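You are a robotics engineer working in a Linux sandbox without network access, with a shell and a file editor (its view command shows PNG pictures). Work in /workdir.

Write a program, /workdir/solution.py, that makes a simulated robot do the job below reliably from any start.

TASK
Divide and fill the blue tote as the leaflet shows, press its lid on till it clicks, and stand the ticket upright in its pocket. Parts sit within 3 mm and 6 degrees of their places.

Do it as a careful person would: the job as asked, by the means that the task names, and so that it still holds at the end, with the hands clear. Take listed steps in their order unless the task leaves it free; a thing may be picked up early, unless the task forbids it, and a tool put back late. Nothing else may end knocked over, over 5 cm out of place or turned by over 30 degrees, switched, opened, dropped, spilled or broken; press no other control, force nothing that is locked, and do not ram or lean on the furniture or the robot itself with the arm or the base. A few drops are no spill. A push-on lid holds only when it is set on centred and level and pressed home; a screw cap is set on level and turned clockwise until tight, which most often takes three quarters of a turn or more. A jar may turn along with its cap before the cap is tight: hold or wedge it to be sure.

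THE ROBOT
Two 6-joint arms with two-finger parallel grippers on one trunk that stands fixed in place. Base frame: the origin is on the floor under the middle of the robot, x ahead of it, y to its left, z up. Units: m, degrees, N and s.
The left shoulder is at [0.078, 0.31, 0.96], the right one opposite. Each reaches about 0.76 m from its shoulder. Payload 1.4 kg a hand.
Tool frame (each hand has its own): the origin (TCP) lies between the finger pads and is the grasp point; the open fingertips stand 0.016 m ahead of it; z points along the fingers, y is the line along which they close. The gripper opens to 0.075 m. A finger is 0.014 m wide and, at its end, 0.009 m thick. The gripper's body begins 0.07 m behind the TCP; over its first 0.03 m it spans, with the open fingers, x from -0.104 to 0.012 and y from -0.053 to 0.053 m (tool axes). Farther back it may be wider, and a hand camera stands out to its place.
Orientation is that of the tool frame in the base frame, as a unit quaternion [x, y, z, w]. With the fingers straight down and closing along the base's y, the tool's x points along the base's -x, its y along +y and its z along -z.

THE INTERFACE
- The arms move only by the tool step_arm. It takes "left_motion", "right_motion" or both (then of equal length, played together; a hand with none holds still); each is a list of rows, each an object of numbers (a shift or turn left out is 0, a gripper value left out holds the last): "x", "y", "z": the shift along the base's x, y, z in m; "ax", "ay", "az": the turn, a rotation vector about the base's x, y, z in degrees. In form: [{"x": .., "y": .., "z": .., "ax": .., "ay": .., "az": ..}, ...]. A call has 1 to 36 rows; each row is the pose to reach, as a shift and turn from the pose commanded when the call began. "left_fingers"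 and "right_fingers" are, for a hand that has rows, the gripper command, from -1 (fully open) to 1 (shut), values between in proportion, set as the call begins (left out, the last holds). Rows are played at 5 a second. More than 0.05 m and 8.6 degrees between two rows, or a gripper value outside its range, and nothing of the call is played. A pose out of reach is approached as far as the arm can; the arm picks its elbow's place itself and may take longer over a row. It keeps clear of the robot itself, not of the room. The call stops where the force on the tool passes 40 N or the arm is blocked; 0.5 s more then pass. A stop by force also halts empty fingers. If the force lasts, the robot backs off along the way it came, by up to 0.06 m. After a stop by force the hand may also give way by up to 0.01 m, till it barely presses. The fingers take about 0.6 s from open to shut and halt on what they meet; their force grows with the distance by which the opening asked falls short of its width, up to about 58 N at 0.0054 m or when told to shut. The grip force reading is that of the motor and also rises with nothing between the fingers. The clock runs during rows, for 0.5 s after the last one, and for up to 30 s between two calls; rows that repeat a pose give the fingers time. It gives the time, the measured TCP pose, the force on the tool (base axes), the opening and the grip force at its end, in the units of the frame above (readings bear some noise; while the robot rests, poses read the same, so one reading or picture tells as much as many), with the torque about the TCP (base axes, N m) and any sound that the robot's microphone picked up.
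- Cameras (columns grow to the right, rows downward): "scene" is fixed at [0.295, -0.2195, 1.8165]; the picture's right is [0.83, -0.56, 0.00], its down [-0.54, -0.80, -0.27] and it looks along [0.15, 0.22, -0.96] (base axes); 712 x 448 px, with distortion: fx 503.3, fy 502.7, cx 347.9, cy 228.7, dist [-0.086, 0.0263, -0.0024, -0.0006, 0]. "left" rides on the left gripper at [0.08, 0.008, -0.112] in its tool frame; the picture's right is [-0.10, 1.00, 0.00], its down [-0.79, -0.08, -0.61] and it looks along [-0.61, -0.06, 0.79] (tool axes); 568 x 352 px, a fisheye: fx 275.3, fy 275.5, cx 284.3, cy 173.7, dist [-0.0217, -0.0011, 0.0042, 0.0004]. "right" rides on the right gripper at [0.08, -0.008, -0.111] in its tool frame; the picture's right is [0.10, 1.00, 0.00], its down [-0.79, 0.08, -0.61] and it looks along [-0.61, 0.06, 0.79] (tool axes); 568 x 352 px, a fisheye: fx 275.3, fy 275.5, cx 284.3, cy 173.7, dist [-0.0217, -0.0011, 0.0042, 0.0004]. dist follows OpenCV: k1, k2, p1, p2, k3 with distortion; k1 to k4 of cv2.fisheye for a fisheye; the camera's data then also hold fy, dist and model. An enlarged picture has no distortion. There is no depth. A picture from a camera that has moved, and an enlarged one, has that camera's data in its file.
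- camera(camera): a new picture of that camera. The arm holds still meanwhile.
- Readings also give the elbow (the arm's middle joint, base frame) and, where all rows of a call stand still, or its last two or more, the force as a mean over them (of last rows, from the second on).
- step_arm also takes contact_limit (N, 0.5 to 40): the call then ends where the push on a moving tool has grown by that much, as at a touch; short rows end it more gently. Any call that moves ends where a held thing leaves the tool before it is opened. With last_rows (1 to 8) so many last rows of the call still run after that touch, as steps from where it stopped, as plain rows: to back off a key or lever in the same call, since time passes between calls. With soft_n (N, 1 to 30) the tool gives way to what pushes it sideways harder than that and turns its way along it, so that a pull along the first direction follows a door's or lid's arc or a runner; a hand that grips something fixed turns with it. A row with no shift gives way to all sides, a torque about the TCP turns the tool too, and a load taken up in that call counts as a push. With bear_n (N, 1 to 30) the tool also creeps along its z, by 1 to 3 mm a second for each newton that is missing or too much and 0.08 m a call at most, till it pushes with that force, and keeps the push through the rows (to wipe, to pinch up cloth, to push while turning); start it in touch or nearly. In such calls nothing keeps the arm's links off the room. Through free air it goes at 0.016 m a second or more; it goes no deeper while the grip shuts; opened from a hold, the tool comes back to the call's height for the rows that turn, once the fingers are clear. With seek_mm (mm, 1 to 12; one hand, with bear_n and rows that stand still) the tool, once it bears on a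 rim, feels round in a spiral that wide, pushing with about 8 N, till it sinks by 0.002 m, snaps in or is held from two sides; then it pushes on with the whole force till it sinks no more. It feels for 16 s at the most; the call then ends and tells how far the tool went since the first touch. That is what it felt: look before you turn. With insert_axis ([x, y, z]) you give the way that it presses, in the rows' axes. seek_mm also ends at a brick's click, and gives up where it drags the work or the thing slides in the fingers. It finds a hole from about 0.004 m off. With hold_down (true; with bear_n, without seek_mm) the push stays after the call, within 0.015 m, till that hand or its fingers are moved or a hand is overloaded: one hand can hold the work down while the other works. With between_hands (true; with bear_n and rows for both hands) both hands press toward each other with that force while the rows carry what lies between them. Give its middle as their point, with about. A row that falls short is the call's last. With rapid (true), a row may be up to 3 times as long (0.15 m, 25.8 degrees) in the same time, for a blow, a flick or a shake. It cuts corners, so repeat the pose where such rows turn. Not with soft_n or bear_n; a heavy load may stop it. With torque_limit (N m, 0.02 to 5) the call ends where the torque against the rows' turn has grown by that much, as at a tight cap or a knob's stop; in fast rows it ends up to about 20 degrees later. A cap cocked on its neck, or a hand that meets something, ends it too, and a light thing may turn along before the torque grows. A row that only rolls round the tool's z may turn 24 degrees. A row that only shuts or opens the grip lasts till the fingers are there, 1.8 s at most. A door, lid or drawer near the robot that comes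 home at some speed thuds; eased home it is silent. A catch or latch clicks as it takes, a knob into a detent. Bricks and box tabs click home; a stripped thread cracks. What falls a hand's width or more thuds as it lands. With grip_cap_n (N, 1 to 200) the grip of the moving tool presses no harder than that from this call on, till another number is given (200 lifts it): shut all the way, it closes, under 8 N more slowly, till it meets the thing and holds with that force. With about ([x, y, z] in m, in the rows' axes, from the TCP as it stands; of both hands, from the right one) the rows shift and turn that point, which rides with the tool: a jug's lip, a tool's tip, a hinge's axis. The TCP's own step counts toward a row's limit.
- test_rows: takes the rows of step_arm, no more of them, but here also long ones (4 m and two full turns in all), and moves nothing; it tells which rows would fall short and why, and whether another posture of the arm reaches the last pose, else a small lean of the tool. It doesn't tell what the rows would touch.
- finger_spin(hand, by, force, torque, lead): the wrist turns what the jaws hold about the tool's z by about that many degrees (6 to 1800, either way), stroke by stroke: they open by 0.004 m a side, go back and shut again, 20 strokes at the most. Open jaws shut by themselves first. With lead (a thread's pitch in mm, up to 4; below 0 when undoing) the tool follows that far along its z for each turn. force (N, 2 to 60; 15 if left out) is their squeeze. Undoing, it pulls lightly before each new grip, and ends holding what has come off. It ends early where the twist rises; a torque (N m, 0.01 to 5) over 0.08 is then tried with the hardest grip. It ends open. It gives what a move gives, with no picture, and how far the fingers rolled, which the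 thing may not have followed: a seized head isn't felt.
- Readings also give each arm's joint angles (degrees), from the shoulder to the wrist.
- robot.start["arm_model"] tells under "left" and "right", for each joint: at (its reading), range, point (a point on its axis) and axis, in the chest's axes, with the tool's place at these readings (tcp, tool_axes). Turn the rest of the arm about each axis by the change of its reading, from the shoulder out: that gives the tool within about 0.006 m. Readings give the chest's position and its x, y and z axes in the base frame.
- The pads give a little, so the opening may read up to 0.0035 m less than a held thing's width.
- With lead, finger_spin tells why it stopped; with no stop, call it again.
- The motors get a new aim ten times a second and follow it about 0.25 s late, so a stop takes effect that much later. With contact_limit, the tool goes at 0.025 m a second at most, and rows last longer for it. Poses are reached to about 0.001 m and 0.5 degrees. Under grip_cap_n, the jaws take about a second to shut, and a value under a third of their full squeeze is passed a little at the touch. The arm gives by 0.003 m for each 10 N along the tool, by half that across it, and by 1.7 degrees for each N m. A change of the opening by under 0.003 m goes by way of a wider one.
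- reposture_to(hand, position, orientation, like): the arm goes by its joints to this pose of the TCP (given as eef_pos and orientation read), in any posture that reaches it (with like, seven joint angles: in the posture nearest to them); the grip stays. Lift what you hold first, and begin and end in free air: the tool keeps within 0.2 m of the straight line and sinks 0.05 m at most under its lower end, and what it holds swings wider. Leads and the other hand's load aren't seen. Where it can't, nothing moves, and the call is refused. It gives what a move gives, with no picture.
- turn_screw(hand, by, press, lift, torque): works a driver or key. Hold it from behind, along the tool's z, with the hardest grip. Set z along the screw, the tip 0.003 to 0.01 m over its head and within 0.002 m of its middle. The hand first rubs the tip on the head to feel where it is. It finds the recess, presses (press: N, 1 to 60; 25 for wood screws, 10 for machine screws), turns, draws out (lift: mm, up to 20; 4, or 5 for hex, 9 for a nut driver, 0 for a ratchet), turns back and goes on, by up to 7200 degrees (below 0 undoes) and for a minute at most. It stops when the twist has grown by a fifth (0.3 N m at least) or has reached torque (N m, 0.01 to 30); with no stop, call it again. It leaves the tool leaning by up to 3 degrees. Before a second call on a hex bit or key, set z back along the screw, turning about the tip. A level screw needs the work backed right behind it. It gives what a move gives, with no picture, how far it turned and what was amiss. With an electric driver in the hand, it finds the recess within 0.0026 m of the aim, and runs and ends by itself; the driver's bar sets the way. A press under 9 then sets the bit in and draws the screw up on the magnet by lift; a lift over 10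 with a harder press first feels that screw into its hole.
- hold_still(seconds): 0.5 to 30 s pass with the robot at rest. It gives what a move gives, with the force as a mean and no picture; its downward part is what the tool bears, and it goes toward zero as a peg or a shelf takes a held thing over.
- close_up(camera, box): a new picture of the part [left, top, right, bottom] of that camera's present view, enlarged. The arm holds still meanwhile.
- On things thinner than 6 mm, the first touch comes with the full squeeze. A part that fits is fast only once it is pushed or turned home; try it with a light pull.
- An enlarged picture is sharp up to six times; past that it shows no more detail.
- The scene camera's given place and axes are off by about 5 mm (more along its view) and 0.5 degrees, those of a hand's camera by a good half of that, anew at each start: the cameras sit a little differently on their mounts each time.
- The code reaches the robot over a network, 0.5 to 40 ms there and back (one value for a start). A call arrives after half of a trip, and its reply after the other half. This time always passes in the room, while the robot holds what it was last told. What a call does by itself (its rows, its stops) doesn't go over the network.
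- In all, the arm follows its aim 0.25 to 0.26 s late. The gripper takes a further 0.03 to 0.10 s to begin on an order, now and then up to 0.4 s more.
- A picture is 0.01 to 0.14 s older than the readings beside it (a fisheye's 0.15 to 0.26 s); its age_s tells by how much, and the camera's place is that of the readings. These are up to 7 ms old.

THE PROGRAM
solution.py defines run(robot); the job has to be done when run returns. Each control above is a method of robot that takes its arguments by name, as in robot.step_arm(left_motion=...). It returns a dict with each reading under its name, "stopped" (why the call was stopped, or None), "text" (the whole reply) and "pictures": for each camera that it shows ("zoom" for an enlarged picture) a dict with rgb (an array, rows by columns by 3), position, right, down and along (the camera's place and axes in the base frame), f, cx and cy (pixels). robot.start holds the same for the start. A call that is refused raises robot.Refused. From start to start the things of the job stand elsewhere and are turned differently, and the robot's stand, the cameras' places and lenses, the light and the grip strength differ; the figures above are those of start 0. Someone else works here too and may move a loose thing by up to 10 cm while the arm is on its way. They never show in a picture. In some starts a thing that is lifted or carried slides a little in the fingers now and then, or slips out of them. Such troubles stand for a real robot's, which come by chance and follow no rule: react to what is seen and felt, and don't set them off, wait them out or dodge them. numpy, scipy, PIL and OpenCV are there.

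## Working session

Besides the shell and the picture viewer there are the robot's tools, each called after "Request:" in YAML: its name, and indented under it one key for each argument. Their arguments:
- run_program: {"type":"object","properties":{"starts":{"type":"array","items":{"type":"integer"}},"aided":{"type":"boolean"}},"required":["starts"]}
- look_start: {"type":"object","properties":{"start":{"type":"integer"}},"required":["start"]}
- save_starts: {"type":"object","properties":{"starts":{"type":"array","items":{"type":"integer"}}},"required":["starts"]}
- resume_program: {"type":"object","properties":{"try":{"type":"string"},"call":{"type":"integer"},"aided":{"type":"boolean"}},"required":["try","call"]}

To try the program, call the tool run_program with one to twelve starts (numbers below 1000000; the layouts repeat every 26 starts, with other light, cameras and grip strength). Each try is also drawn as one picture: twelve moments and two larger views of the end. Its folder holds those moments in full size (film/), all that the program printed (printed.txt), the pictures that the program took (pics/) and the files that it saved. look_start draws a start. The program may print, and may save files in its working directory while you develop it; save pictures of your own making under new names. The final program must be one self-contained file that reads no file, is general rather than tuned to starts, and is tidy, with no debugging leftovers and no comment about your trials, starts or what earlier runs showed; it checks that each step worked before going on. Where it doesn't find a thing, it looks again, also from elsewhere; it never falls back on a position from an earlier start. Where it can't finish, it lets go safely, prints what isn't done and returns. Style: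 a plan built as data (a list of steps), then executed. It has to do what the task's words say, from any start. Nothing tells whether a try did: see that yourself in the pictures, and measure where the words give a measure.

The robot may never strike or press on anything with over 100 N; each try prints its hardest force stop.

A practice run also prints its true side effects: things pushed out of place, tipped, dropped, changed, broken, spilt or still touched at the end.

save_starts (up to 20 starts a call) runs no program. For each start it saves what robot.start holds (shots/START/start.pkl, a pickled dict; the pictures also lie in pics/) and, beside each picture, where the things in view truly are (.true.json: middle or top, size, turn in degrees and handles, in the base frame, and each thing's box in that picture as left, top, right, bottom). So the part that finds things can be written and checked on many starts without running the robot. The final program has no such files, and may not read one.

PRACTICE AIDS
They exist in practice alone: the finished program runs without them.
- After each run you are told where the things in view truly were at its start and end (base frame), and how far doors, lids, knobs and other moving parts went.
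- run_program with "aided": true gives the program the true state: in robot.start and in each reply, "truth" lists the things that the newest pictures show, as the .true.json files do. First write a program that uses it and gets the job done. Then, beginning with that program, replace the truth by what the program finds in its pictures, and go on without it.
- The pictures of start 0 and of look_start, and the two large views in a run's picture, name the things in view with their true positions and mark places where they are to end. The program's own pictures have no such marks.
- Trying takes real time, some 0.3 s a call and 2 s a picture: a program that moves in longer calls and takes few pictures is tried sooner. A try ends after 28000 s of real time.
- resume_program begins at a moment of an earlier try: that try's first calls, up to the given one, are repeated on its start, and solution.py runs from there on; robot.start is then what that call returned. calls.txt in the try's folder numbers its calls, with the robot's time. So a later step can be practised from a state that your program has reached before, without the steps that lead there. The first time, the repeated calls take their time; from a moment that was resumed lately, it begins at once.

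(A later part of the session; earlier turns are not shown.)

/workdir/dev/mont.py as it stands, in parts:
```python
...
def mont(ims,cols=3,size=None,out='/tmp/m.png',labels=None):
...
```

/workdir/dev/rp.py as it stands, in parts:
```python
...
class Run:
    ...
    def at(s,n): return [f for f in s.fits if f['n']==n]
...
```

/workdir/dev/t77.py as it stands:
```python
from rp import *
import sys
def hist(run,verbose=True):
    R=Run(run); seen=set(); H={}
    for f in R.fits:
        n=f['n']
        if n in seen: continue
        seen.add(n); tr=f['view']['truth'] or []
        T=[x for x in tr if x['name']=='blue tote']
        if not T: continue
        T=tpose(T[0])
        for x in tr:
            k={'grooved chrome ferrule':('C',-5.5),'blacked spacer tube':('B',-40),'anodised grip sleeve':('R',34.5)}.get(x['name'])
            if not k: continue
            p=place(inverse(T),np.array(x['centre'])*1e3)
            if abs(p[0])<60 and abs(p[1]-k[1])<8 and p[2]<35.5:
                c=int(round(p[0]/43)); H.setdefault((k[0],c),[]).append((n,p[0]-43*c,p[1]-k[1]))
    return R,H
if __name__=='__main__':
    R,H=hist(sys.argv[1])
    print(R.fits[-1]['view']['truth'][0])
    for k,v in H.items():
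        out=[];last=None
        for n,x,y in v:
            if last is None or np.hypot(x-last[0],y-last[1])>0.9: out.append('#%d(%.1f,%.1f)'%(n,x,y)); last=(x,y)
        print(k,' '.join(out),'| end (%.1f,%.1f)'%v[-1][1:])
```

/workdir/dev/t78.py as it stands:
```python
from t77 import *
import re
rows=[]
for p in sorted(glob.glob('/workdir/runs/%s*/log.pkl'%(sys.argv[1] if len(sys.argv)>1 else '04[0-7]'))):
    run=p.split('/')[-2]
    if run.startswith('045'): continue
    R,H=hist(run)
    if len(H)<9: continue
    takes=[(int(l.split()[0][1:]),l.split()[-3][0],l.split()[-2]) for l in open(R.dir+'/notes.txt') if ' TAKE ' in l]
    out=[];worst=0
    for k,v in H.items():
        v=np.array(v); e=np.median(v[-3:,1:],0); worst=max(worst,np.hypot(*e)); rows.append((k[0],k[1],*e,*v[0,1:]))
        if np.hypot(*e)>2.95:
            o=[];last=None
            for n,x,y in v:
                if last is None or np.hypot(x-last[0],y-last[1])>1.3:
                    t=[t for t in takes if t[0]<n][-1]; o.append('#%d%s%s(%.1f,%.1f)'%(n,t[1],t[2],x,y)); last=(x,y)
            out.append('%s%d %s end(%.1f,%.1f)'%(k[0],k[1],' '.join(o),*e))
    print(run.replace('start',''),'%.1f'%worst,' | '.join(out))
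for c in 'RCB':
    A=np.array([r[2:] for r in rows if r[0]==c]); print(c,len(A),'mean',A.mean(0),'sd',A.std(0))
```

Request:
run_program:
  starts: [205,210,220,231,206,229]
  aided: true

```text
start 205: the program ran to its end; ended at 764 s after 321 calls; force stops 0; side effects: none; picture: runs/049_start205/film.png
truly, at the start (base frame, m): blue tote middle [0.487, 0.178, 0.765], turned -93.0 degrees; long divider middle [0.535, 0.452, 0.765], turned -115.0 degrees; short divider middle [0.604, 0.42, 0.765], turned -115.0 degrees; long divider middle [0.569, 0.436, 0.765], turned -115.0 degrees; short divider middle [0.638, 0.404, 0.765], turned -115.0 degrees; blacked spacer tube middle [0.603, -0.044, 0.77], turned 33.0 degrees; blacked spacer tube middle [0.405, -0.039, 0.77], turned 72.0 degrees; blacked spacer tube middle [0.484, -0.157, 0.77], turned 114.0 degrees; grooved chrome ferrule middle [0.64, 0.103, 0.77], turned 5.0 degrees; grooved chrome ferrule middle [0.372, 0.099, 0.77], turned -21.0 degrees; grooved chrome ferrule middle [0.431, 0.339, 0.77], turned -139.0 degrees; anodised grip sleeve middle [0.668, 0.005, 0.77], turned -12.0 degrees; anodised grip sleeve middle [0.422, 0.016, 0.77], turned 70.0 degrees; anodised grip sleeve middle [0.472, -0.079, 0.77], turned 25.0 degrees; batch ticket middle [0.5, 0.468, 0.768], turned -115.0 degrees; tote lid middle [0.662, 0.21, 0.767], turned -92.0 degrees
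truly, at the end (base frame, m): blue tote middle [0.49, 0.177, 0.765], turned -16.0 degrees; long divider middle [0.495, 0.195, 0.766], turned 164.0 degrees; short divider middle [0.471, 0.188, 0.766], turned 75.0 degrees; long divider middle [0.485, 0.159, 0.766], turned 164.0 degrees; short divider middle [0.512, 0.176, 0.766], turned 75.0 degrees; blacked spacer tube middle [0.603, -0.044, 0.77], turned 33.0 degrees; blacked spacer tube middle [0.405, -0.039, 0.77], turned 72.0 degrees; blacked spacer tube middle [0.484, -0.157, 0.77], turned 114.0 degrees; grooved chrome ferrule middle [0.531, 0.173, 0.805], turned 136.0 degrees; grooved chrome ferrule middle [0.491, 0.176, 0.777], turned -65.0 degrees; grooved chrome ferrule middle [0.448, 0.189, 0.777], turned -78.0 degrees; anodised grip sleeve middle [0.54, 0.206, 0.778], turned 3.0 degrees; anodised grip sleeve middle [0.459, 0.225, 0.777], turned 131.0 degrees; anodised grip sleeve middle [0.5, 0.214, 0.777], turned 120.0 degrees; batch ticket middle [0.482, 0.501, 0.768], turned -134.0 degrees; tote lid middle [0.662, 0.21, 0.767], turned -92.0 degrees
Trouble while trying to stand a chrome ferrule in its cell: the chrome ferrule stands 2.7 mm off its place
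Trouble while trying to stand a chrome ferrule in its cell: the left arm stopped: stopped in row 9 (left hand): the held thing left the tool; the commanded pose is now the measured one
#299 DROP chrome ferrule [517.7 174.4 826.8] [ 36.5 -10.   83.6]
#320 FOUND chrome ferrule [505.8 157.5 800. ] [-11.9 -16.9  60. ] 90 [(0.51, 158), (0.47, 153), (0.57, 95), (0.54, 158), (0.54, 151), (0.48, 160)]
Trouble while trying to stand a chrome ferrule in its cell: the chrome ferrule is out of reach
Trouble while trying to stand a chrome ferrule in its cell: the chrome ferrule is out of reach
Trouble while trying to stand a chrome ferrule in its cell: the chrome ferrule is out of reach
Trouble while trying to stand a chrome ferrule in its cell: the chrome ferrule is out of reach
Trouble while trying to stand a chrome ferrule in its cell: the chrome ferrule is out of reach
Not done: stand a chrome ferrule in its cell; true up a chrome ferrule; stand a black tube in its cell; true up a black tube; press the lid on till it clicks; stand the ticket in its pocket; see that the ticket stands upright
calls 321 time 763.5

start 210: the program ran to its end; ended at 895 s after 423 calls; force stops 0; side effects: none; picture: runs/049_start210/film.png
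truly, at the start (base frame, m): blue tote middle [0.372, 0.063, 0.765], turned -3.0 degrees; long divider middle [0.355, 0.266, 0.765], turned -95.0 degrees; short divider middle [0.431, 0.259, 0.765], turned -95.0 degrees; long divider middle [0.393, 0.262, 0.765], turned -95.0 degrees; short divider middle [0.469, 0.255, 0.765], turned -95.0 degrees; blacked spacer tube middle [0.399, -0.188, 0.77], turned 169.0 degrees; blacked spacer tube middle [0.388, -0.098, 0.77], turned 46.0 degrees; blacked spacer tube middle [0.333, -0.132, 0.77], turned 115.0 degrees; grooved chrome ferrule middle [0.405, -0.358, 0.77], turned 140.0 degrees; grooved chrome ferrule middle [0.343, -0.367, 0.77], turned 125.0 degrees; grooved chrome ferrule middle [0.299, -0.285, 0.77], turned 142.0 degrees; anodised grip sleeve middle [0.457, -0.172, 0.77], turned 98.0 degrees; anodised grip sleeve middle [0.32, -0.21, 0.77], turned 78.0 degrees; anodised grip sleeve middle [0.61, -0.227, 0.77], turned 177.0 degrees; batch ticket middle [0.317, 0.269, 0.768], turned -95.0 degrees; tote lid middle [0.543, 0.039, 0.767], turned -178.0 degrees
truly, at the end (base frame, m): blue tote middle [0.374, 0.062, 0.765], turned -35.0 degrees; long divider middle [0.363, 0.046, 0.766], turned 145.0 degrees; short divider middle [0.36, 0.078, 0.766], turned 55.0 degrees; long divider middle [0.385, 0.076, 0.766], turned 145.0 degrees; short divider middle [0.395, 0.054, 0.766], turned 55.0 degrees; blacked spacer tube middle [0.32, 0.06, 0.777], turned -149.0 degrees; blacked spacer tube middle [0.355, 0.033, 0.777], turned 70.0 degrees; blacked spacer tube middle [0.389, 0.009, 0.777], turned 123.0 degrees; grooved chrome ferrule middle [0.375, 0.063, 0.777], turned -151.0 degrees; grooved chrome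 ferrule middle [0.339, 0.087, 0.777], turned -167.0 degrees; grooved chrome ferrule middle [0.41, 0.038, 0.777], turned -75.0 degrees; anodised grip sleeve middle [0.397, 0.094, 0.777], turned 137.0 degrees; anodised grip sleeve middle [0.434, 0.069, 0.777], turned 101.0 degrees; batch ticket middle [0.34, 0.013, 0.769], turned 145.0 degrees; tote lid middle [0.377, 0.066, 0.808], turned 145.0 degrees; divider stand middle [0.392, 0.262, 0.749], turned -95.0 degrees
The tote is filled and shut, and the ticket stands in its pocket.
calls 423 time 895.1

start 220: the program ran to its end; ended at 937 s after 447 calls; force stops 0; side effects: none; picture: runs/049_start220/film.png
truly, at the start (base frame, m): blue tote middle [0.36, 0.116, 0.765], turned -164.0 degrees; long divider middle [0.432, 0.399, 0.765], turned -124.0 degrees; short divider middle [0.494, 0.356, 0.765], turned -124.0 degrees; long divider middle [0.463, 0.377, 0.765], turned -124.0 degrees; short divider middle [0.526, 0.334, 0.765], turned -124.0 degrees; blacked spacer tube middle [0.314, -0.184, 0.77], turned 171.0 degrees; blacked spacer tube middle [0.407, -0.211, 0.77], turned 147.0 degrees; blacked spacer tube middle [0.517, -0.151, 0.77], turned 7.0 degrees; grooved chrome ferrule middle [0.335, -0.002, 0.77], turned 100.0 degrees; grooved chrome ferrule middle [0.299, -0.128, 0.77], turned -50.0 degrees; grooved chrome ferrule middle [0.534, -0.038, 0.77], turned 54.0 degrees; anodised grip sleeve middle [0.405, -0.035, 0.77], turned 18.0 degrees; anodised grip sleeve middle [0.474, -0.067, 0.77], turned -24.0 degrees; anodised grip sleeve middle [0.544, 0.028, 0.77], turned -121.0 degrees; batch ticket middle [0.4, 0.42, 0.768], turned -124.0 degrees; tote lid middle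 [0.547, 0.141, 0.767], turned -88.0 degrees
truly, at the end (base frame, m): blue tote middle [0.364, 0.116, 0.765], turned 146.0 degrees; long divider middle [0.354, 0.101, 0.766], turned 146.0 degrees; short divider middle [0.379, 0.1, 0.766], turned -124.0 degrees; long divider middle [0.374, 0.131, 0.766], turned 146.0 degrees; short divider middle [0.343, 0.123, 0.766], turned -124.0 degrees; blacked spacer tube middle [0.347, 0.169, 0.777], turned -160.0 degrees; blacked spacer tube middle [0.418, 0.121, 0.777], turned 176.0 degrees; blacked spacer tube middle [0.382, 0.144, 0.777], turned 50.0 degrees; grooved chrome ferrule middle [0.364, 0.117, 0.777], turned 113.0 degrees; grooved chrome ferrule middle [0.328, 0.142, 0.777], turned -50.0 degrees; grooved chrome ferrule middle [0.399, 0.094, 0.777], turned 76.0 degrees; anodised grip sleeve middle [0.378, 0.059, 0.777], turned 32.0 degrees; anodised grip sleeve middle [0.341, 0.084, 0.777], turned 9.0 degrees; anodised grip sleeve middle [0.307, 0.106, 0.777], turned -123.0 degrees; batch ticket middle [0.396, 0.164, 0.769], turned -34.0 degrees; tote lid middle [0.361, 0.112, 0.808], turned -34.0 degrees
The tote is filled and shut, and the ticket stands in its pocket.
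calls 447 time 937.3

start 231: the program ran to its end; ended at 919 s after 434 calls; force stops 0; side effects: none; picture: runs/049_start231/film.png
truly, at the start (base frame, m): blue tote middle [0.487, 0.178, 0.765], turned -93.0 degrees; long divider middle [0.535, 0.452, 0.765], turned -115.0 degrees; short divider middle [0.604, 0.42, 0.765], turned -115.0 degrees; long divider middle [0.569, 0.436, 0.765], turned -115.0 degrees; short divider middle [0.638, 0.404, 0.765], turned -115.0 degrees; blacked spacer tube middle [0.603, -0.043, 0.77], turned 33.0 degrees; blacked spacer tube middle [0.405, -0.039, 0.77], turned 72.0 degrees; blacked spacer tube middle [0.484, -0.157, 0.77], turned 114.0 degrees; grooved chrome ferrule middle [0.64, 0.103, 0.77], turned 5.0 degrees; grooved chrome ferrule middle [0.372, 0.099, 0.77], turned -21.0 degrees; grooved chrome ferrule middle [0.431, 0.339, 0.77], turned -139.0 degrees; anodised grip sleeve middle [0.668, 0.005, 0.77], turned -12.0 degrees; anodised grip sleeve middle [0.422, 0.016, 0.77], turned 70.0 degrees; anodised grip sleeve middle [0.472, -0.079, 0.77], turned 25.0 degrees; batch ticket middle [0.5, 0.468, 0.768], turned -115.0 degrees; tote lid middle [0.662, 0.211, 0.767], turned -92.0 degrees
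truly, at the end (base frame, m): blue tote middle [0.489, 0.174, 0.765], turned -15.0 degrees; long divider middle [0.494, 0.191, 0.766], turned 165.0 degrees; short divider middle [0.47, 0.184, 0.766], turned 75.0 degrees; long divider middle [0.484, 0.155, 0.766], turned 165.0 degrees; short divider middle [0.511, 0.173, 0.766], turned 75.0 degrees; blacked spacer tube middle [0.52, 0.129, 0.777], turned 49.0 degrees; blacked spacer tube middle [0.482, 0.14, 0.777], turned 44.0 degrees; blacked spacer tube middle [0.439, 0.151, 0.777], turned 148.0 degrees; grooved chrome ferrule middle [0.532, 0.164, 0.777], turned -54.0 degrees; grooved chrome ferrule middle [0.489, 0.173, 0.777], turned -65.0 degrees; anodised grip sleeve middle [0.539, 0.199, 0.777], turned 4.0 degrees; anodised grip sleeve middle [0.457, 0.222, 0.777], turned 131.0 degrees; anodised grip sleeve middle [0.498, 0.21, 0.777], turned 117.0 degrees; batch ticket middle [0.474, 0.116, 0.769], turned 165.0 degrees; tote lid middle [0.491, 0.179, 0.809], turned -15.0 degrees; nail box middle [0.452, -0.545, 0.751], turned -82.0 degrees
The tote is filled and shut, and the ticket stands in its pocket.
calls 434 time 919.1

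start 206: the program ran to its end; ended at 950 s after 468 calls; force stops 0; side effects: none; picture: runs/049_start206/film.png
truly, at the start (base frame, m): blue tote middle [0.391, 0.194, 0.765], turned 19.0 degrees; long divider middle [0.459, 0.407, 0.765], turned -74.0 degrees; short divider middle [0.532, 0.427, 0.765], turned -74.0 degrees; long divider middle [0.495, 0.417, 0.765], turned -74.0 degrees; short divider middle [0.568, 0.438, 0.765], turned -74.0 degrees; blacked spacer tube middle [0.446, -0.127, 0.77], turned 136.0 degrees; blacked spacer tube middle [0.403, -0.028, 0.77], turned 156.0 degrees; blacked spacer tube middle [0.309, 0.036, 0.77], turned 146.0 degrees; grooved chrome ferrule middle [0.456, 0.039, 0.77], turned -96.0 degrees; grooved chrome ferrule middle [0.325, -0.152, 0.77], turned 12.0 degrees; grooved chrome ferrule middle [0.46, -0.206, 0.77], turned 78.0 degrees; anodised grip sleeve middle [0.561, -0.059, 0.77], turned -9.0 degrees; anodised grip sleeve middle [0.521, 0.058, 0.77], turned -41.0 degrees; anodised grip sleeve middle [0.377, 0.043, 0.77], turned -150.0 degrees; batch ticket middle [0.422, 0.396, 0.768], turned -74.0 degrees; tote lid middle [0.56, 0.196, 0.767], turned -87.0 degrees
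truly, at the end (base frame, m): blue tote middle [0.392, 0.194, 0.765], turned -13.0 degrees; long divider middle [0.396, 0.212, 0.766], turned -14.0 degrees; short divider middle [0.373, 0.205, 0.766], turned 76.0 degrees; long divider middle [0.387, 0.176, 0.766], turned -14.0 degrees; short divider middle [0.414, 0.194, 0.766], turned 77.0 degrees; blacked spacer tube middle [0.383, 0.161, 0.777], turned 151.0 degrees; blacked spacer tube middle [0.341, 0.17, 0.777], turned 172.0 degrees; blacked spacer tube middle [0.425, 0.151, 0.777], turned 117.0 degrees; grooved chrome ferrule middle [0.39, 0.195, 0.777], turned -140.0 degrees; grooved chrome ferrule middle [0.351, 0.204, 0.777], turned -30.0 degrees; grooved chrome ferrule middle [0.433, 0.183, 0.777], turned 144.0 degrees; anodised grip sleeve middle [0.445, 0.223, 0.777], turned 7.0 degrees; anodised grip sleeve middle [0.361, 0.243, 0.777], turned -25.0 degrees; anodised grip sleeve middle [0.401, 0.233, 0.777], turned -58.0 degrees; batch ticket middle [0.38, 0.138, 0.769], turned 167.0 degrees; tote lid middle [0.393, 0.199, 0.808], turned 167.0 degrees
#173 FOUND red sleeve [510.7  10.9 740. ] [-26.6 -46.4   0. ] 0 [(0.86, 147)]
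Trouble while trying to stand a red sleeve in its cell: the red sleeve wasn't where it had been
Trouble while trying to stand a black tube in its cell: the black tube stands 2.5 mm off its place
The tote is filled and shut, and the ticket stands in its pocket.
calls 468 time 950.3

start 229: the program ran to its end; ended at 942 s after 439 calls; force stops 0; side effects: none; picture: runs/049_start229/film.png
truly, at the start (base frame, m): blue tote middle [0.439, 0.134, 0.765], turned -72.0 degrees; long divider middle [0.424, 0.36, 0.765], turned -61.0 degrees; short divider middle [0.491, 0.396, 0.765], turned -61.0 degrees; long divider middle [0.457, 0.378, 0.765], turned -61.0 degrees; short divider middle [0.524, 0.415, 0.765], turned -61.0 degrees; blacked spacer tube middle [0.485, -0.167, 0.77], turned -21.0 degrees; blacked spacer tube middle [0.52, -0.001, 0.77], turned -48.0 degrees; blacked spacer tube middle [0.556, -0.295, 0.77], turned 37.0 degrees; grooved chrome ferrule middle [0.568, -0.181, 0.77], turned -152.0 degrees; grooved chrome ferrule middle [0.379, -0.1, 0.77], turned 91.0 degrees; grooved chrome ferrule middle [0.519, 0.263, 0.77], turned 51.0 degrees; anodised grip sleeve middle [0.538, -0.075, 0.77], turned -146.0 degrees; anodised grip sleeve middle [0.423, -0.015, 0.77], turned -16.0 degrees; anodised grip sleeve middle [0.398, -0.204, 0.77], turned -137.0 degrees; batch ticket middle [0.39, 0.342, 0.768], turned -61.0 degrees; tote lid middle [0.597, 0.125, 0.767], turned -89.0 degrees
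truly, at the end (base frame, m): blue tote middle [0.417, 0.145, 0.765], turned -22.0 degrees; long divider middle [0.424, 0.161, 0.766], turned -23.0 degrees; short divider middle [0.399, 0.157, 0.766], turned 67.0 degrees; long divider middle [0.41, 0.127, 0.766], turned -23.0 degrees; short divider middle [0.438, 0.141, 0.766], turned 68.0 degrees; blacked spacer tube middle [0.402, 0.111, 0.777], turned 31.0 degrees; blacked spacer tube middle [0.441, 0.096, 0.777], turned -40.0 degrees; blacked spacer tube middle [0.363, 0.129, 0.777], turned 90.0 degrees; grooved chrome ferrule middle [0.376, 0.162, 0.777], turned -99.0 degrees; grooved chrome ferrule middle [0.458, 0.128, 0.777], turned 69.0 degrees; anodised grip sleeve middle [0.392, 0.197, 0.777], turned -124.0 degrees; anodised grip sleeve middle [0.431, 0.181, 0.777], turned 67.0 degrees; anodised grip sleeve middle [0.47, 0.166, 0.777], turned -93.0 degrees; batch ticket middle [0.394, 0.09, 0.769], turned 157.0 degrees; tote lid middle [0.419, 0.149, 0.808], turned 157.0 degrees; divider stand middle [0.453, 0.376, 0.749], turned -62.0 degrees
#170 FOUND red sleeve [ 379.9 -305.5  740. ] [-29.2 -96.6  -3.8] 0 [(0.71, 167)]
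Trouble while trying to stand a red sleeve in its cell: the red sleeve wasn't where it had been
The tote is filled and shut, and the ticket stands in its pocket.
calls 439 time 942.2
```

```bash
cd /workdir/dev; python3 t78.py 049; python3 t81.py 049 | cut -c1-170; python3 t79.py 049; awk '{n=substr($1,2)+0} n>=262' ../runs/049_start205/notes.txt | grep -v miss | cut -c1-200
```

```text
049_206 2.2 
049_210 3.7 R-1 #184r22(2.2,-2.6) end(3.0,-2.1)
049_220 2.1 
049_229 3.1 B1 #367r28(-1.8,-1.2) end(-2.4,-1.9)
049_231 3.1 R0 #161l22(-0.6,-2.9) end(-0.6,-2.9) | R1 #210l52(-1.2,-2.9) end(-1.2,-2.9)
R 15 mean [ 0.32 -0.9  -0.01 -0.94] sd [1.38 1.1  1.31 1.21]
C 15 mean [ 0.25 -0.19  0.49 -0.24] sd [1.01 1.02 0.88 1.02]
B 15 mean [-0.27 -0.27 -0.05 -0.42] sd [1.21 1.06 1.08 1.1 ]
C 0 049_206 r 40 head -90 low 47.4 tip [42.5  3.4 54.3] jump [-0.5  0.6  0.3] true [-2.2  0.5] w 29.2 36.0
C 0 049_210 r 22 head -90 low 47.0 tip [ 0.9  2.  53. ] jump [ 0.6 -0.   0. ] true [0.2 1.4] w 29.4 36.5
C 0 049_210 r 22 head -90 low 47.2 tip [43.   3.3 53.1] jump [ 0.5  1.  -1.2] true [0.2 1.4] w 29.1 35.9
C 0 049_231 l 34 head 90 low 48.0 tip [42.6 -2.  54.8] jump [ 0.3  0.  -0.9] true [ 0.3 -1. ] w 29.0 36.1
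C 0 049_220 r 22 head 90 low 50.2 tip [43.5 -5.  56. ] jump [ 0.1 -2.2  0.5] true [ 1.4 -0.3] w 28.5 35.6
C 0 049_220 r 22 head 90 low 48.1 tip [ 0.7 -3.5 54. ] jump [-0.1 -1.1 -0.6] true [ 1.4 -0.3] w 29.7 36.6
C 0 049_229 l 22 head 120 low 48.7 tip [ 1.6 -2.3 54.7] jump [ 0.5  0.7 -0.4] true [ 0.4 -0.9] w 29.1 36.1
C 0 049_206 l 22 head 120 low 47.6 tip [ 1.7 -1.2 53.6] jump [ 0.8 -0.8 -0.7] true [1.  0.2] w 28.9 36.1
C 0 049_229 l 22 head 120 low 48.5 tip [46.  -0.9 54.5] jump [-0.4  0.3 -0.8] true [ 0.4 -0.9] w 29.5 36.6
C 0 049_205 l 22 head 120 low 49.6 tip [ 3.6 -2.1 55.6] jump [0.5 0.8 0. ] true [ 2.2 -0.4] w 29.2 36.1
C 0 049_231 l 22 head 120 low 48.3 tip [ 0.2  0.3 54.3] jump [1.3 0.  0.1] true [ 0.3 -1. ] w 29.3 36.0
C -1 049_205 l 22 head -90 low 47.9 tip [-1.4  3.4 53.9] jump [-0.4  0.  -0.8] true [-0.7 -0. ] w 29.5 36.5
C -1 049_206 r 40 head -90 low 47.4 tip [85.5  3.4 54.3] jump [-0.5  0.6  0.3] true [ 0.8 -0.2] w 29.2 36.0
C -1 049_210 r 22 head -90 low 49.6 tip [-0.5  5.7 55.5] jump [ 0.8  2.4 -1. ] true [-0.   0.4] w 29.2 35.9
C -1 049_210 r 22 head -90 low 47.2 tip [86.   3.3 53.1] jump [ 0.5  1.  -1.2] true [-0.   0.4] w 29.1 35.9
C -1 049_229 r 28 head -90 low 49.0 tip [-0.8  3.8 55.4] jump [ 1.  -0.1 -3.2] true [-1.4 -0.4] w 28.9 35.9
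C -1 049_231 l 34 head 90 low 48.0 tip [85.6 -2.  54.8] jump [ 0.3  0.  -0.9] true [-0.2 -1.2] w 29.0 36.1
C -1 049_220 r 22 head 90 low 48.0 tip [-0.3 -2.6 53.9] jump [ 0.1  0.5 -0.5] true [ 1.7 -1.3] w 28.9 36.1
C -1 049_231 l 22 head 90 low 49.0 tip [-0.4 -2.6 55. ] jump [0. 0. 0.] true [-0.2 -1.2] w 29.8 36.5
C -1 049_220 r 22 head 90 low 50.2 tip [86.5 -5.  56. ] jump [ 0.1 -2.2  0.5] true [ 1.7 -1.3] w 28.5 35.6
C -1 049_206 l 22 head 90 low 49.1 tip [ 1.3 -3.9 54.9] jump [-0.9  0.  -0.7] true [-0.2 -0.5] w 28.9 35.9
C -1 049_229 l 22 head 120 low 48.5 tip [89.  -0.9 54.5] jump [-0.4  0.3 -0.8] true [-1.4 -0.4] w 29.5 36.6
C 1 049_206 r 40 head -90 low 47.4 tip [-0.5  3.4 54.3] jump [-0.5  0.6  0.3] true [-0.6 -0.8] w 29.2 36.0
C 1 049_206 r 40 head -90 low 47.4 tip [-0.5  3.4 54.3] jump [-0.5  0.6  0.3] true [-0.6 -0.8] w 29.2 36.0
C 1 049_210 r 22 head -90 low 47.2 tip [-0.   3.3 53.1] jump [ 0.5  1.  -1.2] true [0.3 1. ] w 29.1 35.9
C 1 049_210 r 22 head -90 low 47.2 tip [-0.   3.3 53.1] jump [ 0.5  1.  -1.2] true [0.3 1. ] w 29.1 35.9
C 1 049_205 l 34 head -90 low 48.3 tip [-1.4  3.  55. ] jump [ 1.3 -0.2 -0.1] true [-1.9 -1.7] w 29.5 36.5
C 1 049_231 l 34 head 90 low 48.0 tip [-0.4 -2.  54.8] jump [ 0.3  0.  -0.9] true [1.1 1.5] w 29.0 36.1
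C 1 049_231 l 34 head 90 low 48.0 tip [-0.4 -2.  54.8] jump [ 0.3  0.  -0.9] true [1.1 1.5] w 29.0 36.1
C 1 049_220 r 22 head 90 low 50.2 tip [ 0.5 -5.  56. ] jump [ 0.1 -2.2  0.5] true [ 1.9 -2.3] w 28.5 35.6
C 1 049_220 r 22 head 90 low 50.2 tip [ 0.5 -5.  56. ] jump [ 0.1 -2.2  0.5] true [ 1.9 -2.3] w 28.5 35.6
C 1 049_229 l 22 head 120 low 48.5 tip [ 3.  -0.9 54.5] jump [-0.4  0.3 -0.8] true [1.4 0.4] w 29.5 36.6
C 1 049_229 l 22 head 120 low 48.5 tip [ 3.  -0.9 54.5] jump [-0.4  0.3 -0.8] true [1.4 0.4] w 29.5 36.6
049_206 293 r 40 C1 pushes C0 head -90 clear 2.5 -0.9 moved -3.2 0.2  hand -0.4 0.5 0.3 gap 6.0
049_206 295 r 40 C-1 pushes C0 head -90 clear 2.5 -0.9 moved -3.2 0.2  hand -0.4 0.5 0.3 gap 6.0
049_206 296 r 40 C1 pushes C0 head -90 clear 2.5 -0.9 moved -3.2 0.2  hand -0.4 0.5 0.3 gap 6.0
-9 -2 0 0
-2 0 4 3
0 1 10 0
1 2 7 0
2 3 5 0
3 4 3 0
4 6 21 0
6 9 16 0
9 31 100 0
#262 lower 9.398201673730606 [ 1.8  0.9  8.9  0.1 -0.1  0. ] [2.2, -1.0, 0.6]
#265 PLACED chrome ferrule True [-43.7  -6.1   4. ] [-0.6  0.7  0.  -0.   0.   0. ]
#265 TAKE chrome ferrule left 34 4.4
#268 hover chrome ferrule [ 6.4 -1.4 -5.4  0.3  0.9 -0.1]
#270 hover chrome ferrule [-1.2  3.3  0.4 -0.3 -0.7 -0. ]
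#272 hover chrome ferrule [-6.2  1.6 -4.8 -0.5 -0.3  0.4]
#274 hover chrome ferrule [-1.5  1.4 -0.6 -0.2 -0.   0. ]
#275 down [-1.6  0.2 -0.6 -0.2 -0.1  0.2] 1.7
#276 width 29.5
#280 HELD chrome ferrule 0.63 140 [-0.2 -0.5  0.7 -0.   0.2 -0. ]
#280 hover tote [-3.7  2.1 -3.1 -0.7  1.3  0.3]
#282 HELD chrome ferrule 0.57 138 [ 0.  -0.1 -0.  -0.  -0.  -0. ]
#282 hover tote [-0.5 -0.1 -4.2  0.3 -0.1 -0. ]
#283 lower 44.0 [-0.2 -2.2 43.5 -0.1 -0.1 -0. ] [0.7, -0.7, 0.0]
#284 lower 39.19737641609504 [ 0.1 -0.4 37.4  0.1 -0.1 -0. ] [1.7, -1.0, -0.2]
#285 lower 33.819724701886344 [ 0.3  0.6 31.9  0.2 -0.1 -0. ] [1.2, -0.2, 0.3]
#286 lower 28.275975358987626 [ 1.  -0.9 27.9 -0.1 -0.1  0. ] [1.6, -1.7, -0.1]
#287 lower 17.91458228976203 [ 1.2 -0.1 17.6 -0.2 -0.  -0. ] [0.6, -0.2, 0.8]
#288 lower 14.638898411473889 [ 2.2  0.9 13.8 -0.1 -0.1  0.1] [0.8, -0.9, 0.1]
#291 PLACED chrome ferrule True [41.1 -8.5  4. ] [-3.   1.9  0.  -0.  -0.1 -0. ]
#291 trouble the chrome ferrule stands 2.7 mm off its place
#291 TAKE chrome ferrule left 22 7.0
#293 hover tote [-4.9  1.3 -5.3  0.7 -0.1 -0.6]
#295 hover tote [ 2.4 -1.   1.7  0.  -0.3 -0. ]
#296 down [-0.  -2.   0.8  0.  -0.4 -0.1] 0.1
#297 width 28.9
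#298 trouble the left arm stopped: stopped in row 9 (left hand): the held thing left the tool; the commanded pose is now the measured one
#299 DROP chrome ferrule [517.7 174.4 826.8] [ 36.5 -10.   83.6]
#320 FOUND chrome ferrule [505.8 157.5 800. ] [-11.9 -16.9  60. ] 90 [(0.51, 158), (0.47, 153), (0.57, 95), (0.54, 158), (0.54, 151), (0.48, 160)]
#320 trouble the chrome ferrule is out of reach
#320 trouble the chrome ferrule is out of reach
#320 trouble the chrome ferrule is out of reach
#320 trouble the chrome ferrule is out of reach
#320 trouble the chrome ferrule is out of reach
```

View /workdir/runs/049_start205/film.png

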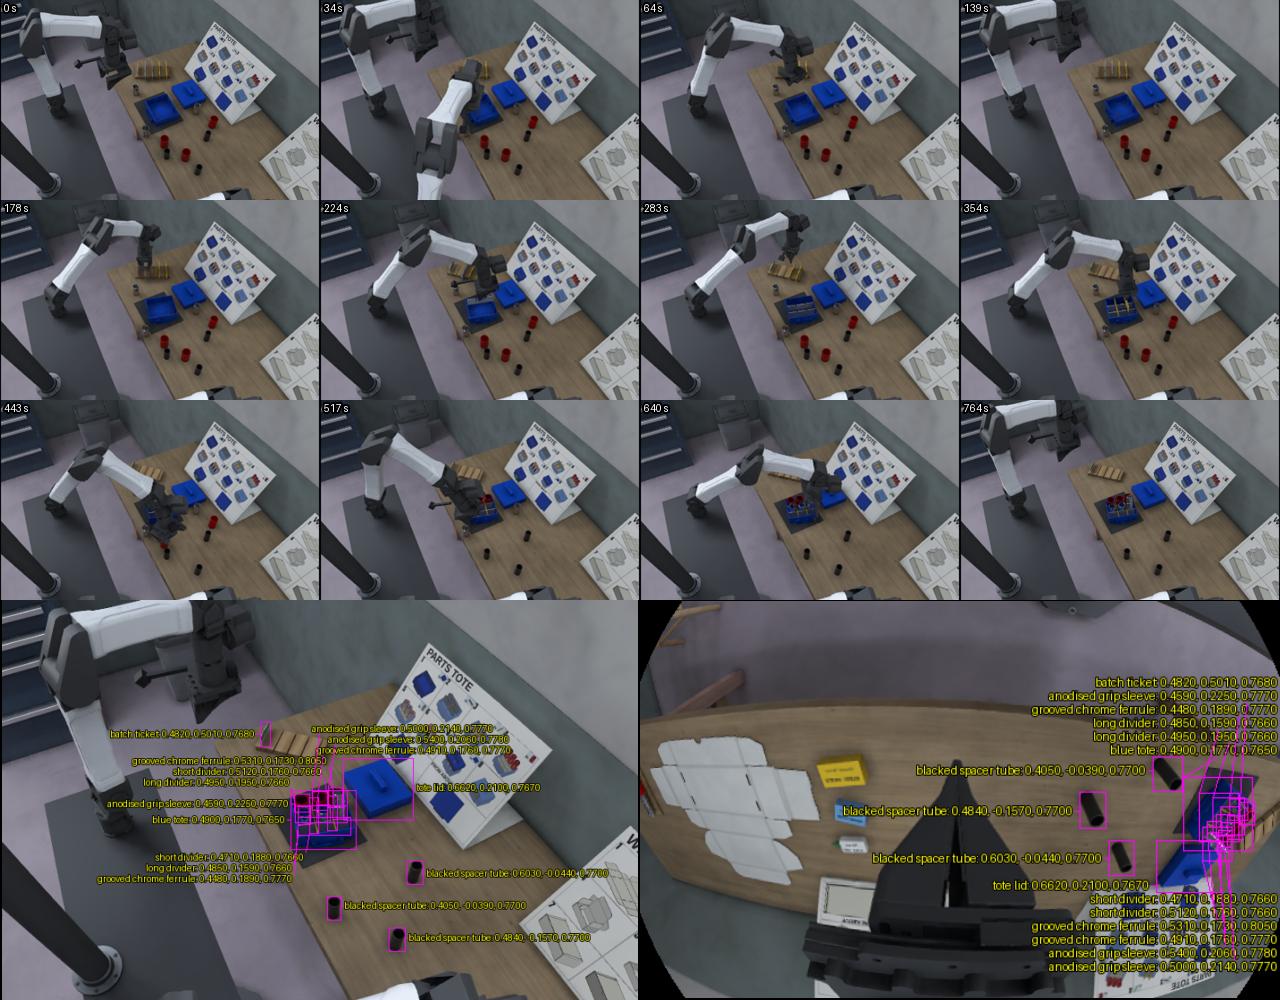

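```bash
cd /workdir/dev; python3 - <<'EOF'
from rp import *
R=Run('049_start205')
ns=[n for n in R.files if n>=291][:12]; print(ns)
for n in ns[:5]:
    F=R.at(n)
    if F:
        for t in F[0]['view']['truth'] or []:
            if 'ferrule' in t['name']: print(n,t)
mont([cv2.imread(R.files[n]) for n in ns[:9]],3,None,labels=ns[:9])
print(R.calls[298]['text'])
EOF
cat mont.py
```

```text
[291, 293, 295, 301, 303, 306, 309, 310, 312, 313, 316, 317]
291 {'name': 'grooved chrome ferrule', 'centre': [0.529, 0.164, 0.777], 'size': [0.03, 0.03, 0.06], 'yaw': 129.0, 'tilt': 0, 'foot_top_z': [0.747, 0.807]}
291 {'name': 'grooved chrome ferrule', 'centre': [0.492, 0.176, 0.777], 'size': [0.03, 0.03, 0.06], 'yaw': -65.0, 'tilt': 0, 'foot_top_z': [0.747, 0.807]}
291 {'name': 'grooved chrome ferrule', 'centre': [0.448, 0.189, 0.777], 'size': [0.03, 0.03, 0.06], 'yaw': -78.0, 'tilt': 0, 'foot_top_z': [0.747, 0.807]}
293 {'name': 'grooved chrome ferrule', 'centre': [0.529, 0.164, 0.777], 'size': [0.03, 0.03, 0.06], 'yaw': 129.0, 'tilt': 0, 'foot_top_z': [0.747, 0.807]}
293 {'name': 'grooved chrome ferrule', 'centre': [0.492, 0.176, 0.777], 'size': [0.03, 0.03, 0.06], 'yaw': -65.0, 'tilt': 0, 'foot_top_z': [0.747, 0.807]}
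293 {'name': 'grooved chrome ferrule', 'centre': [0.448, 0.189, 0.777], 'size': [0.03, 0.03, 0.06], 'yaw': -78.0, 'tilt': 0, 'foot_top_z': [0.747, 0.807]}
295 {'name': 'grooved chrome ferrule', 'centre': [0.529, 0.164, 0.777], 'size': [0.03, 0.03, 0.06], 'yaw': 129.0, 'tilt': 0, 'foot_top_z': [0.747, 0.807]}
295 {'name': 'grooved chrome ferrule', 'centre': [0.492, 0.176, 0.777], 'size': [0.03, 0.03, 0.06], 'yaw': -65.0, 'tilt': 0, 'foot_top_z': [0.747, 0.807]}
295 {'name': 'grooved chrome ferrule', 'centre': [0.448, 0.189, 0.777], 'size': [0.03, 0.03, 0.06], 'yaw': -78.0, 'tilt': 0, 'foot_top_z': [0.747, 0.807]}
301 {'name': 'grooved chrome ferrule', 'centre': [0.531, 0.173, 0.805], 'size': [0.03, 0.03, 0.06], 'yaw': 136.0, 'tilt': 31, 'foot_top_z': [0.769, 0.842]}
301 {'name': 'grooved chrome ferrule', 'centre': [0.491, 0.176, 0.777], 'size': [0.03, 0.03, 0.06], 'yaw': -65.0, 'tilt': 0, 'foot_top_z': [0.747, 0.807]}
301 {'name': 'grooved chrome ferrule', 'centre': [0.448, 0.189, 0.777], 'size': [0.03, 0.03, 0.06], 'yaw': -78.0, 'tilt': 0, 'foot_top_z': [0.747, 0.807]}
303 {'name': 'grooved chrome ferrule', 'centre': [0.531, 0.173, 0.805], 'size': [0.03, 0.03, 0.06], 'yaw': 136.0, 'tilt': 31, 'foot_top_z': [0.769, 0.842]}
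303 {'name': 'grooved chrome ferrule', 'centre': [0.491, 0.176, 0.777], 'size': [0.03, 0.03, 0.06], 'yaw': -65.0, 'tilt': 0, 'foot_top_z': [0.747, 0.807]}
303 {'name': 'grooved chrome ferrule', 'centre': [0.448, 0.189, 0.777], 'size': [0.03, 0.03, 0.06], 'yaw': -78.0, 'tilt': 0, 'foot_top_z': [0.747, 0.807]}
time: 669.1
left_eef_pos: [0.5234, 0.1555, 0.8905]
left_orientation: [-0.232, 0.95, 0.039, 0.204]
left_ft_force: [-2.5, 1.4, -0.5]
left_ft_torque: [-0.01, -0.01, -0.04]
left_width: 0.0074
left_grip_force: 0.1
left_joint angles: [19.3, 40.0, 0.0, 70.6, 51.5, 106.3, 44.2]
left_elbow: [0.2405, 0.2371, 1.1626]
right_eef_pos: [0.2762, -0.3788, 1.0066]
right_orientation: [0.006, 1.0, 0.005, 0.001]
right_ft_force: [-0.2, 0.5, 0.5]
right_ft_torque: [0.01, 0.01, -0.08]
right_width: 0.0
right_grip_force: 41.6
right_joint angles: [-17.0, 0.2, 0.0, 98.2, 81.6, 89.4, -16.3]
right_elbow: [0.0776, -0.3084, 1.2241]
left joints allow a turn about the tool's z of: [170.0, -70.0]
chest position: [-0.0001, 0.0005, 0.9605]
chest axes: [[1.0, 0.0, 0.0], [0.0, 1.0, 0.0], [0.0, 0.0, 1.0]]
stopped in row 9 (left hand): the held thing left the tool; the commanded pose is now the measured one
import sys,cv2,numpy as np
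def mont(ims,cols=3,size=None,out='/tmp/m.png',labels=None):
    h=max(i.shape[0] for i in ims); w=max(i.shape[1] for i in ims)
    o=[]
    for k,i in enumerate(ims):
        c=np.zeros((h,w,3),np.uint8); c[:i.shape[0],:i.shape[1]]=i
        if size: c=cv2.resize(c,None,fx=size/w,fy=size/w,interpolation=cv2.INTER_AREA if size<w else cv2.INTER_CUBIC)
        if labels: cv2.putText(c,str(labels[k]),(4,16),0,0.55,(0,255,255),1)
        o.append(c)
    while len(o)%cols: o.append(o[0]*0)
    cv2.imwrite(out,np.vstack([np.hstack(o[i:i+cols]) for i in range(0,len(o),cols)]))
if __name__=='__main__':
    f=sys.argv[3:]
    mont([cv2.imread(x) for x in f],int(sys.argv[1]),int(sys.argv[2]) or None,labels=[x.split('/')[-1] for x in f])
```

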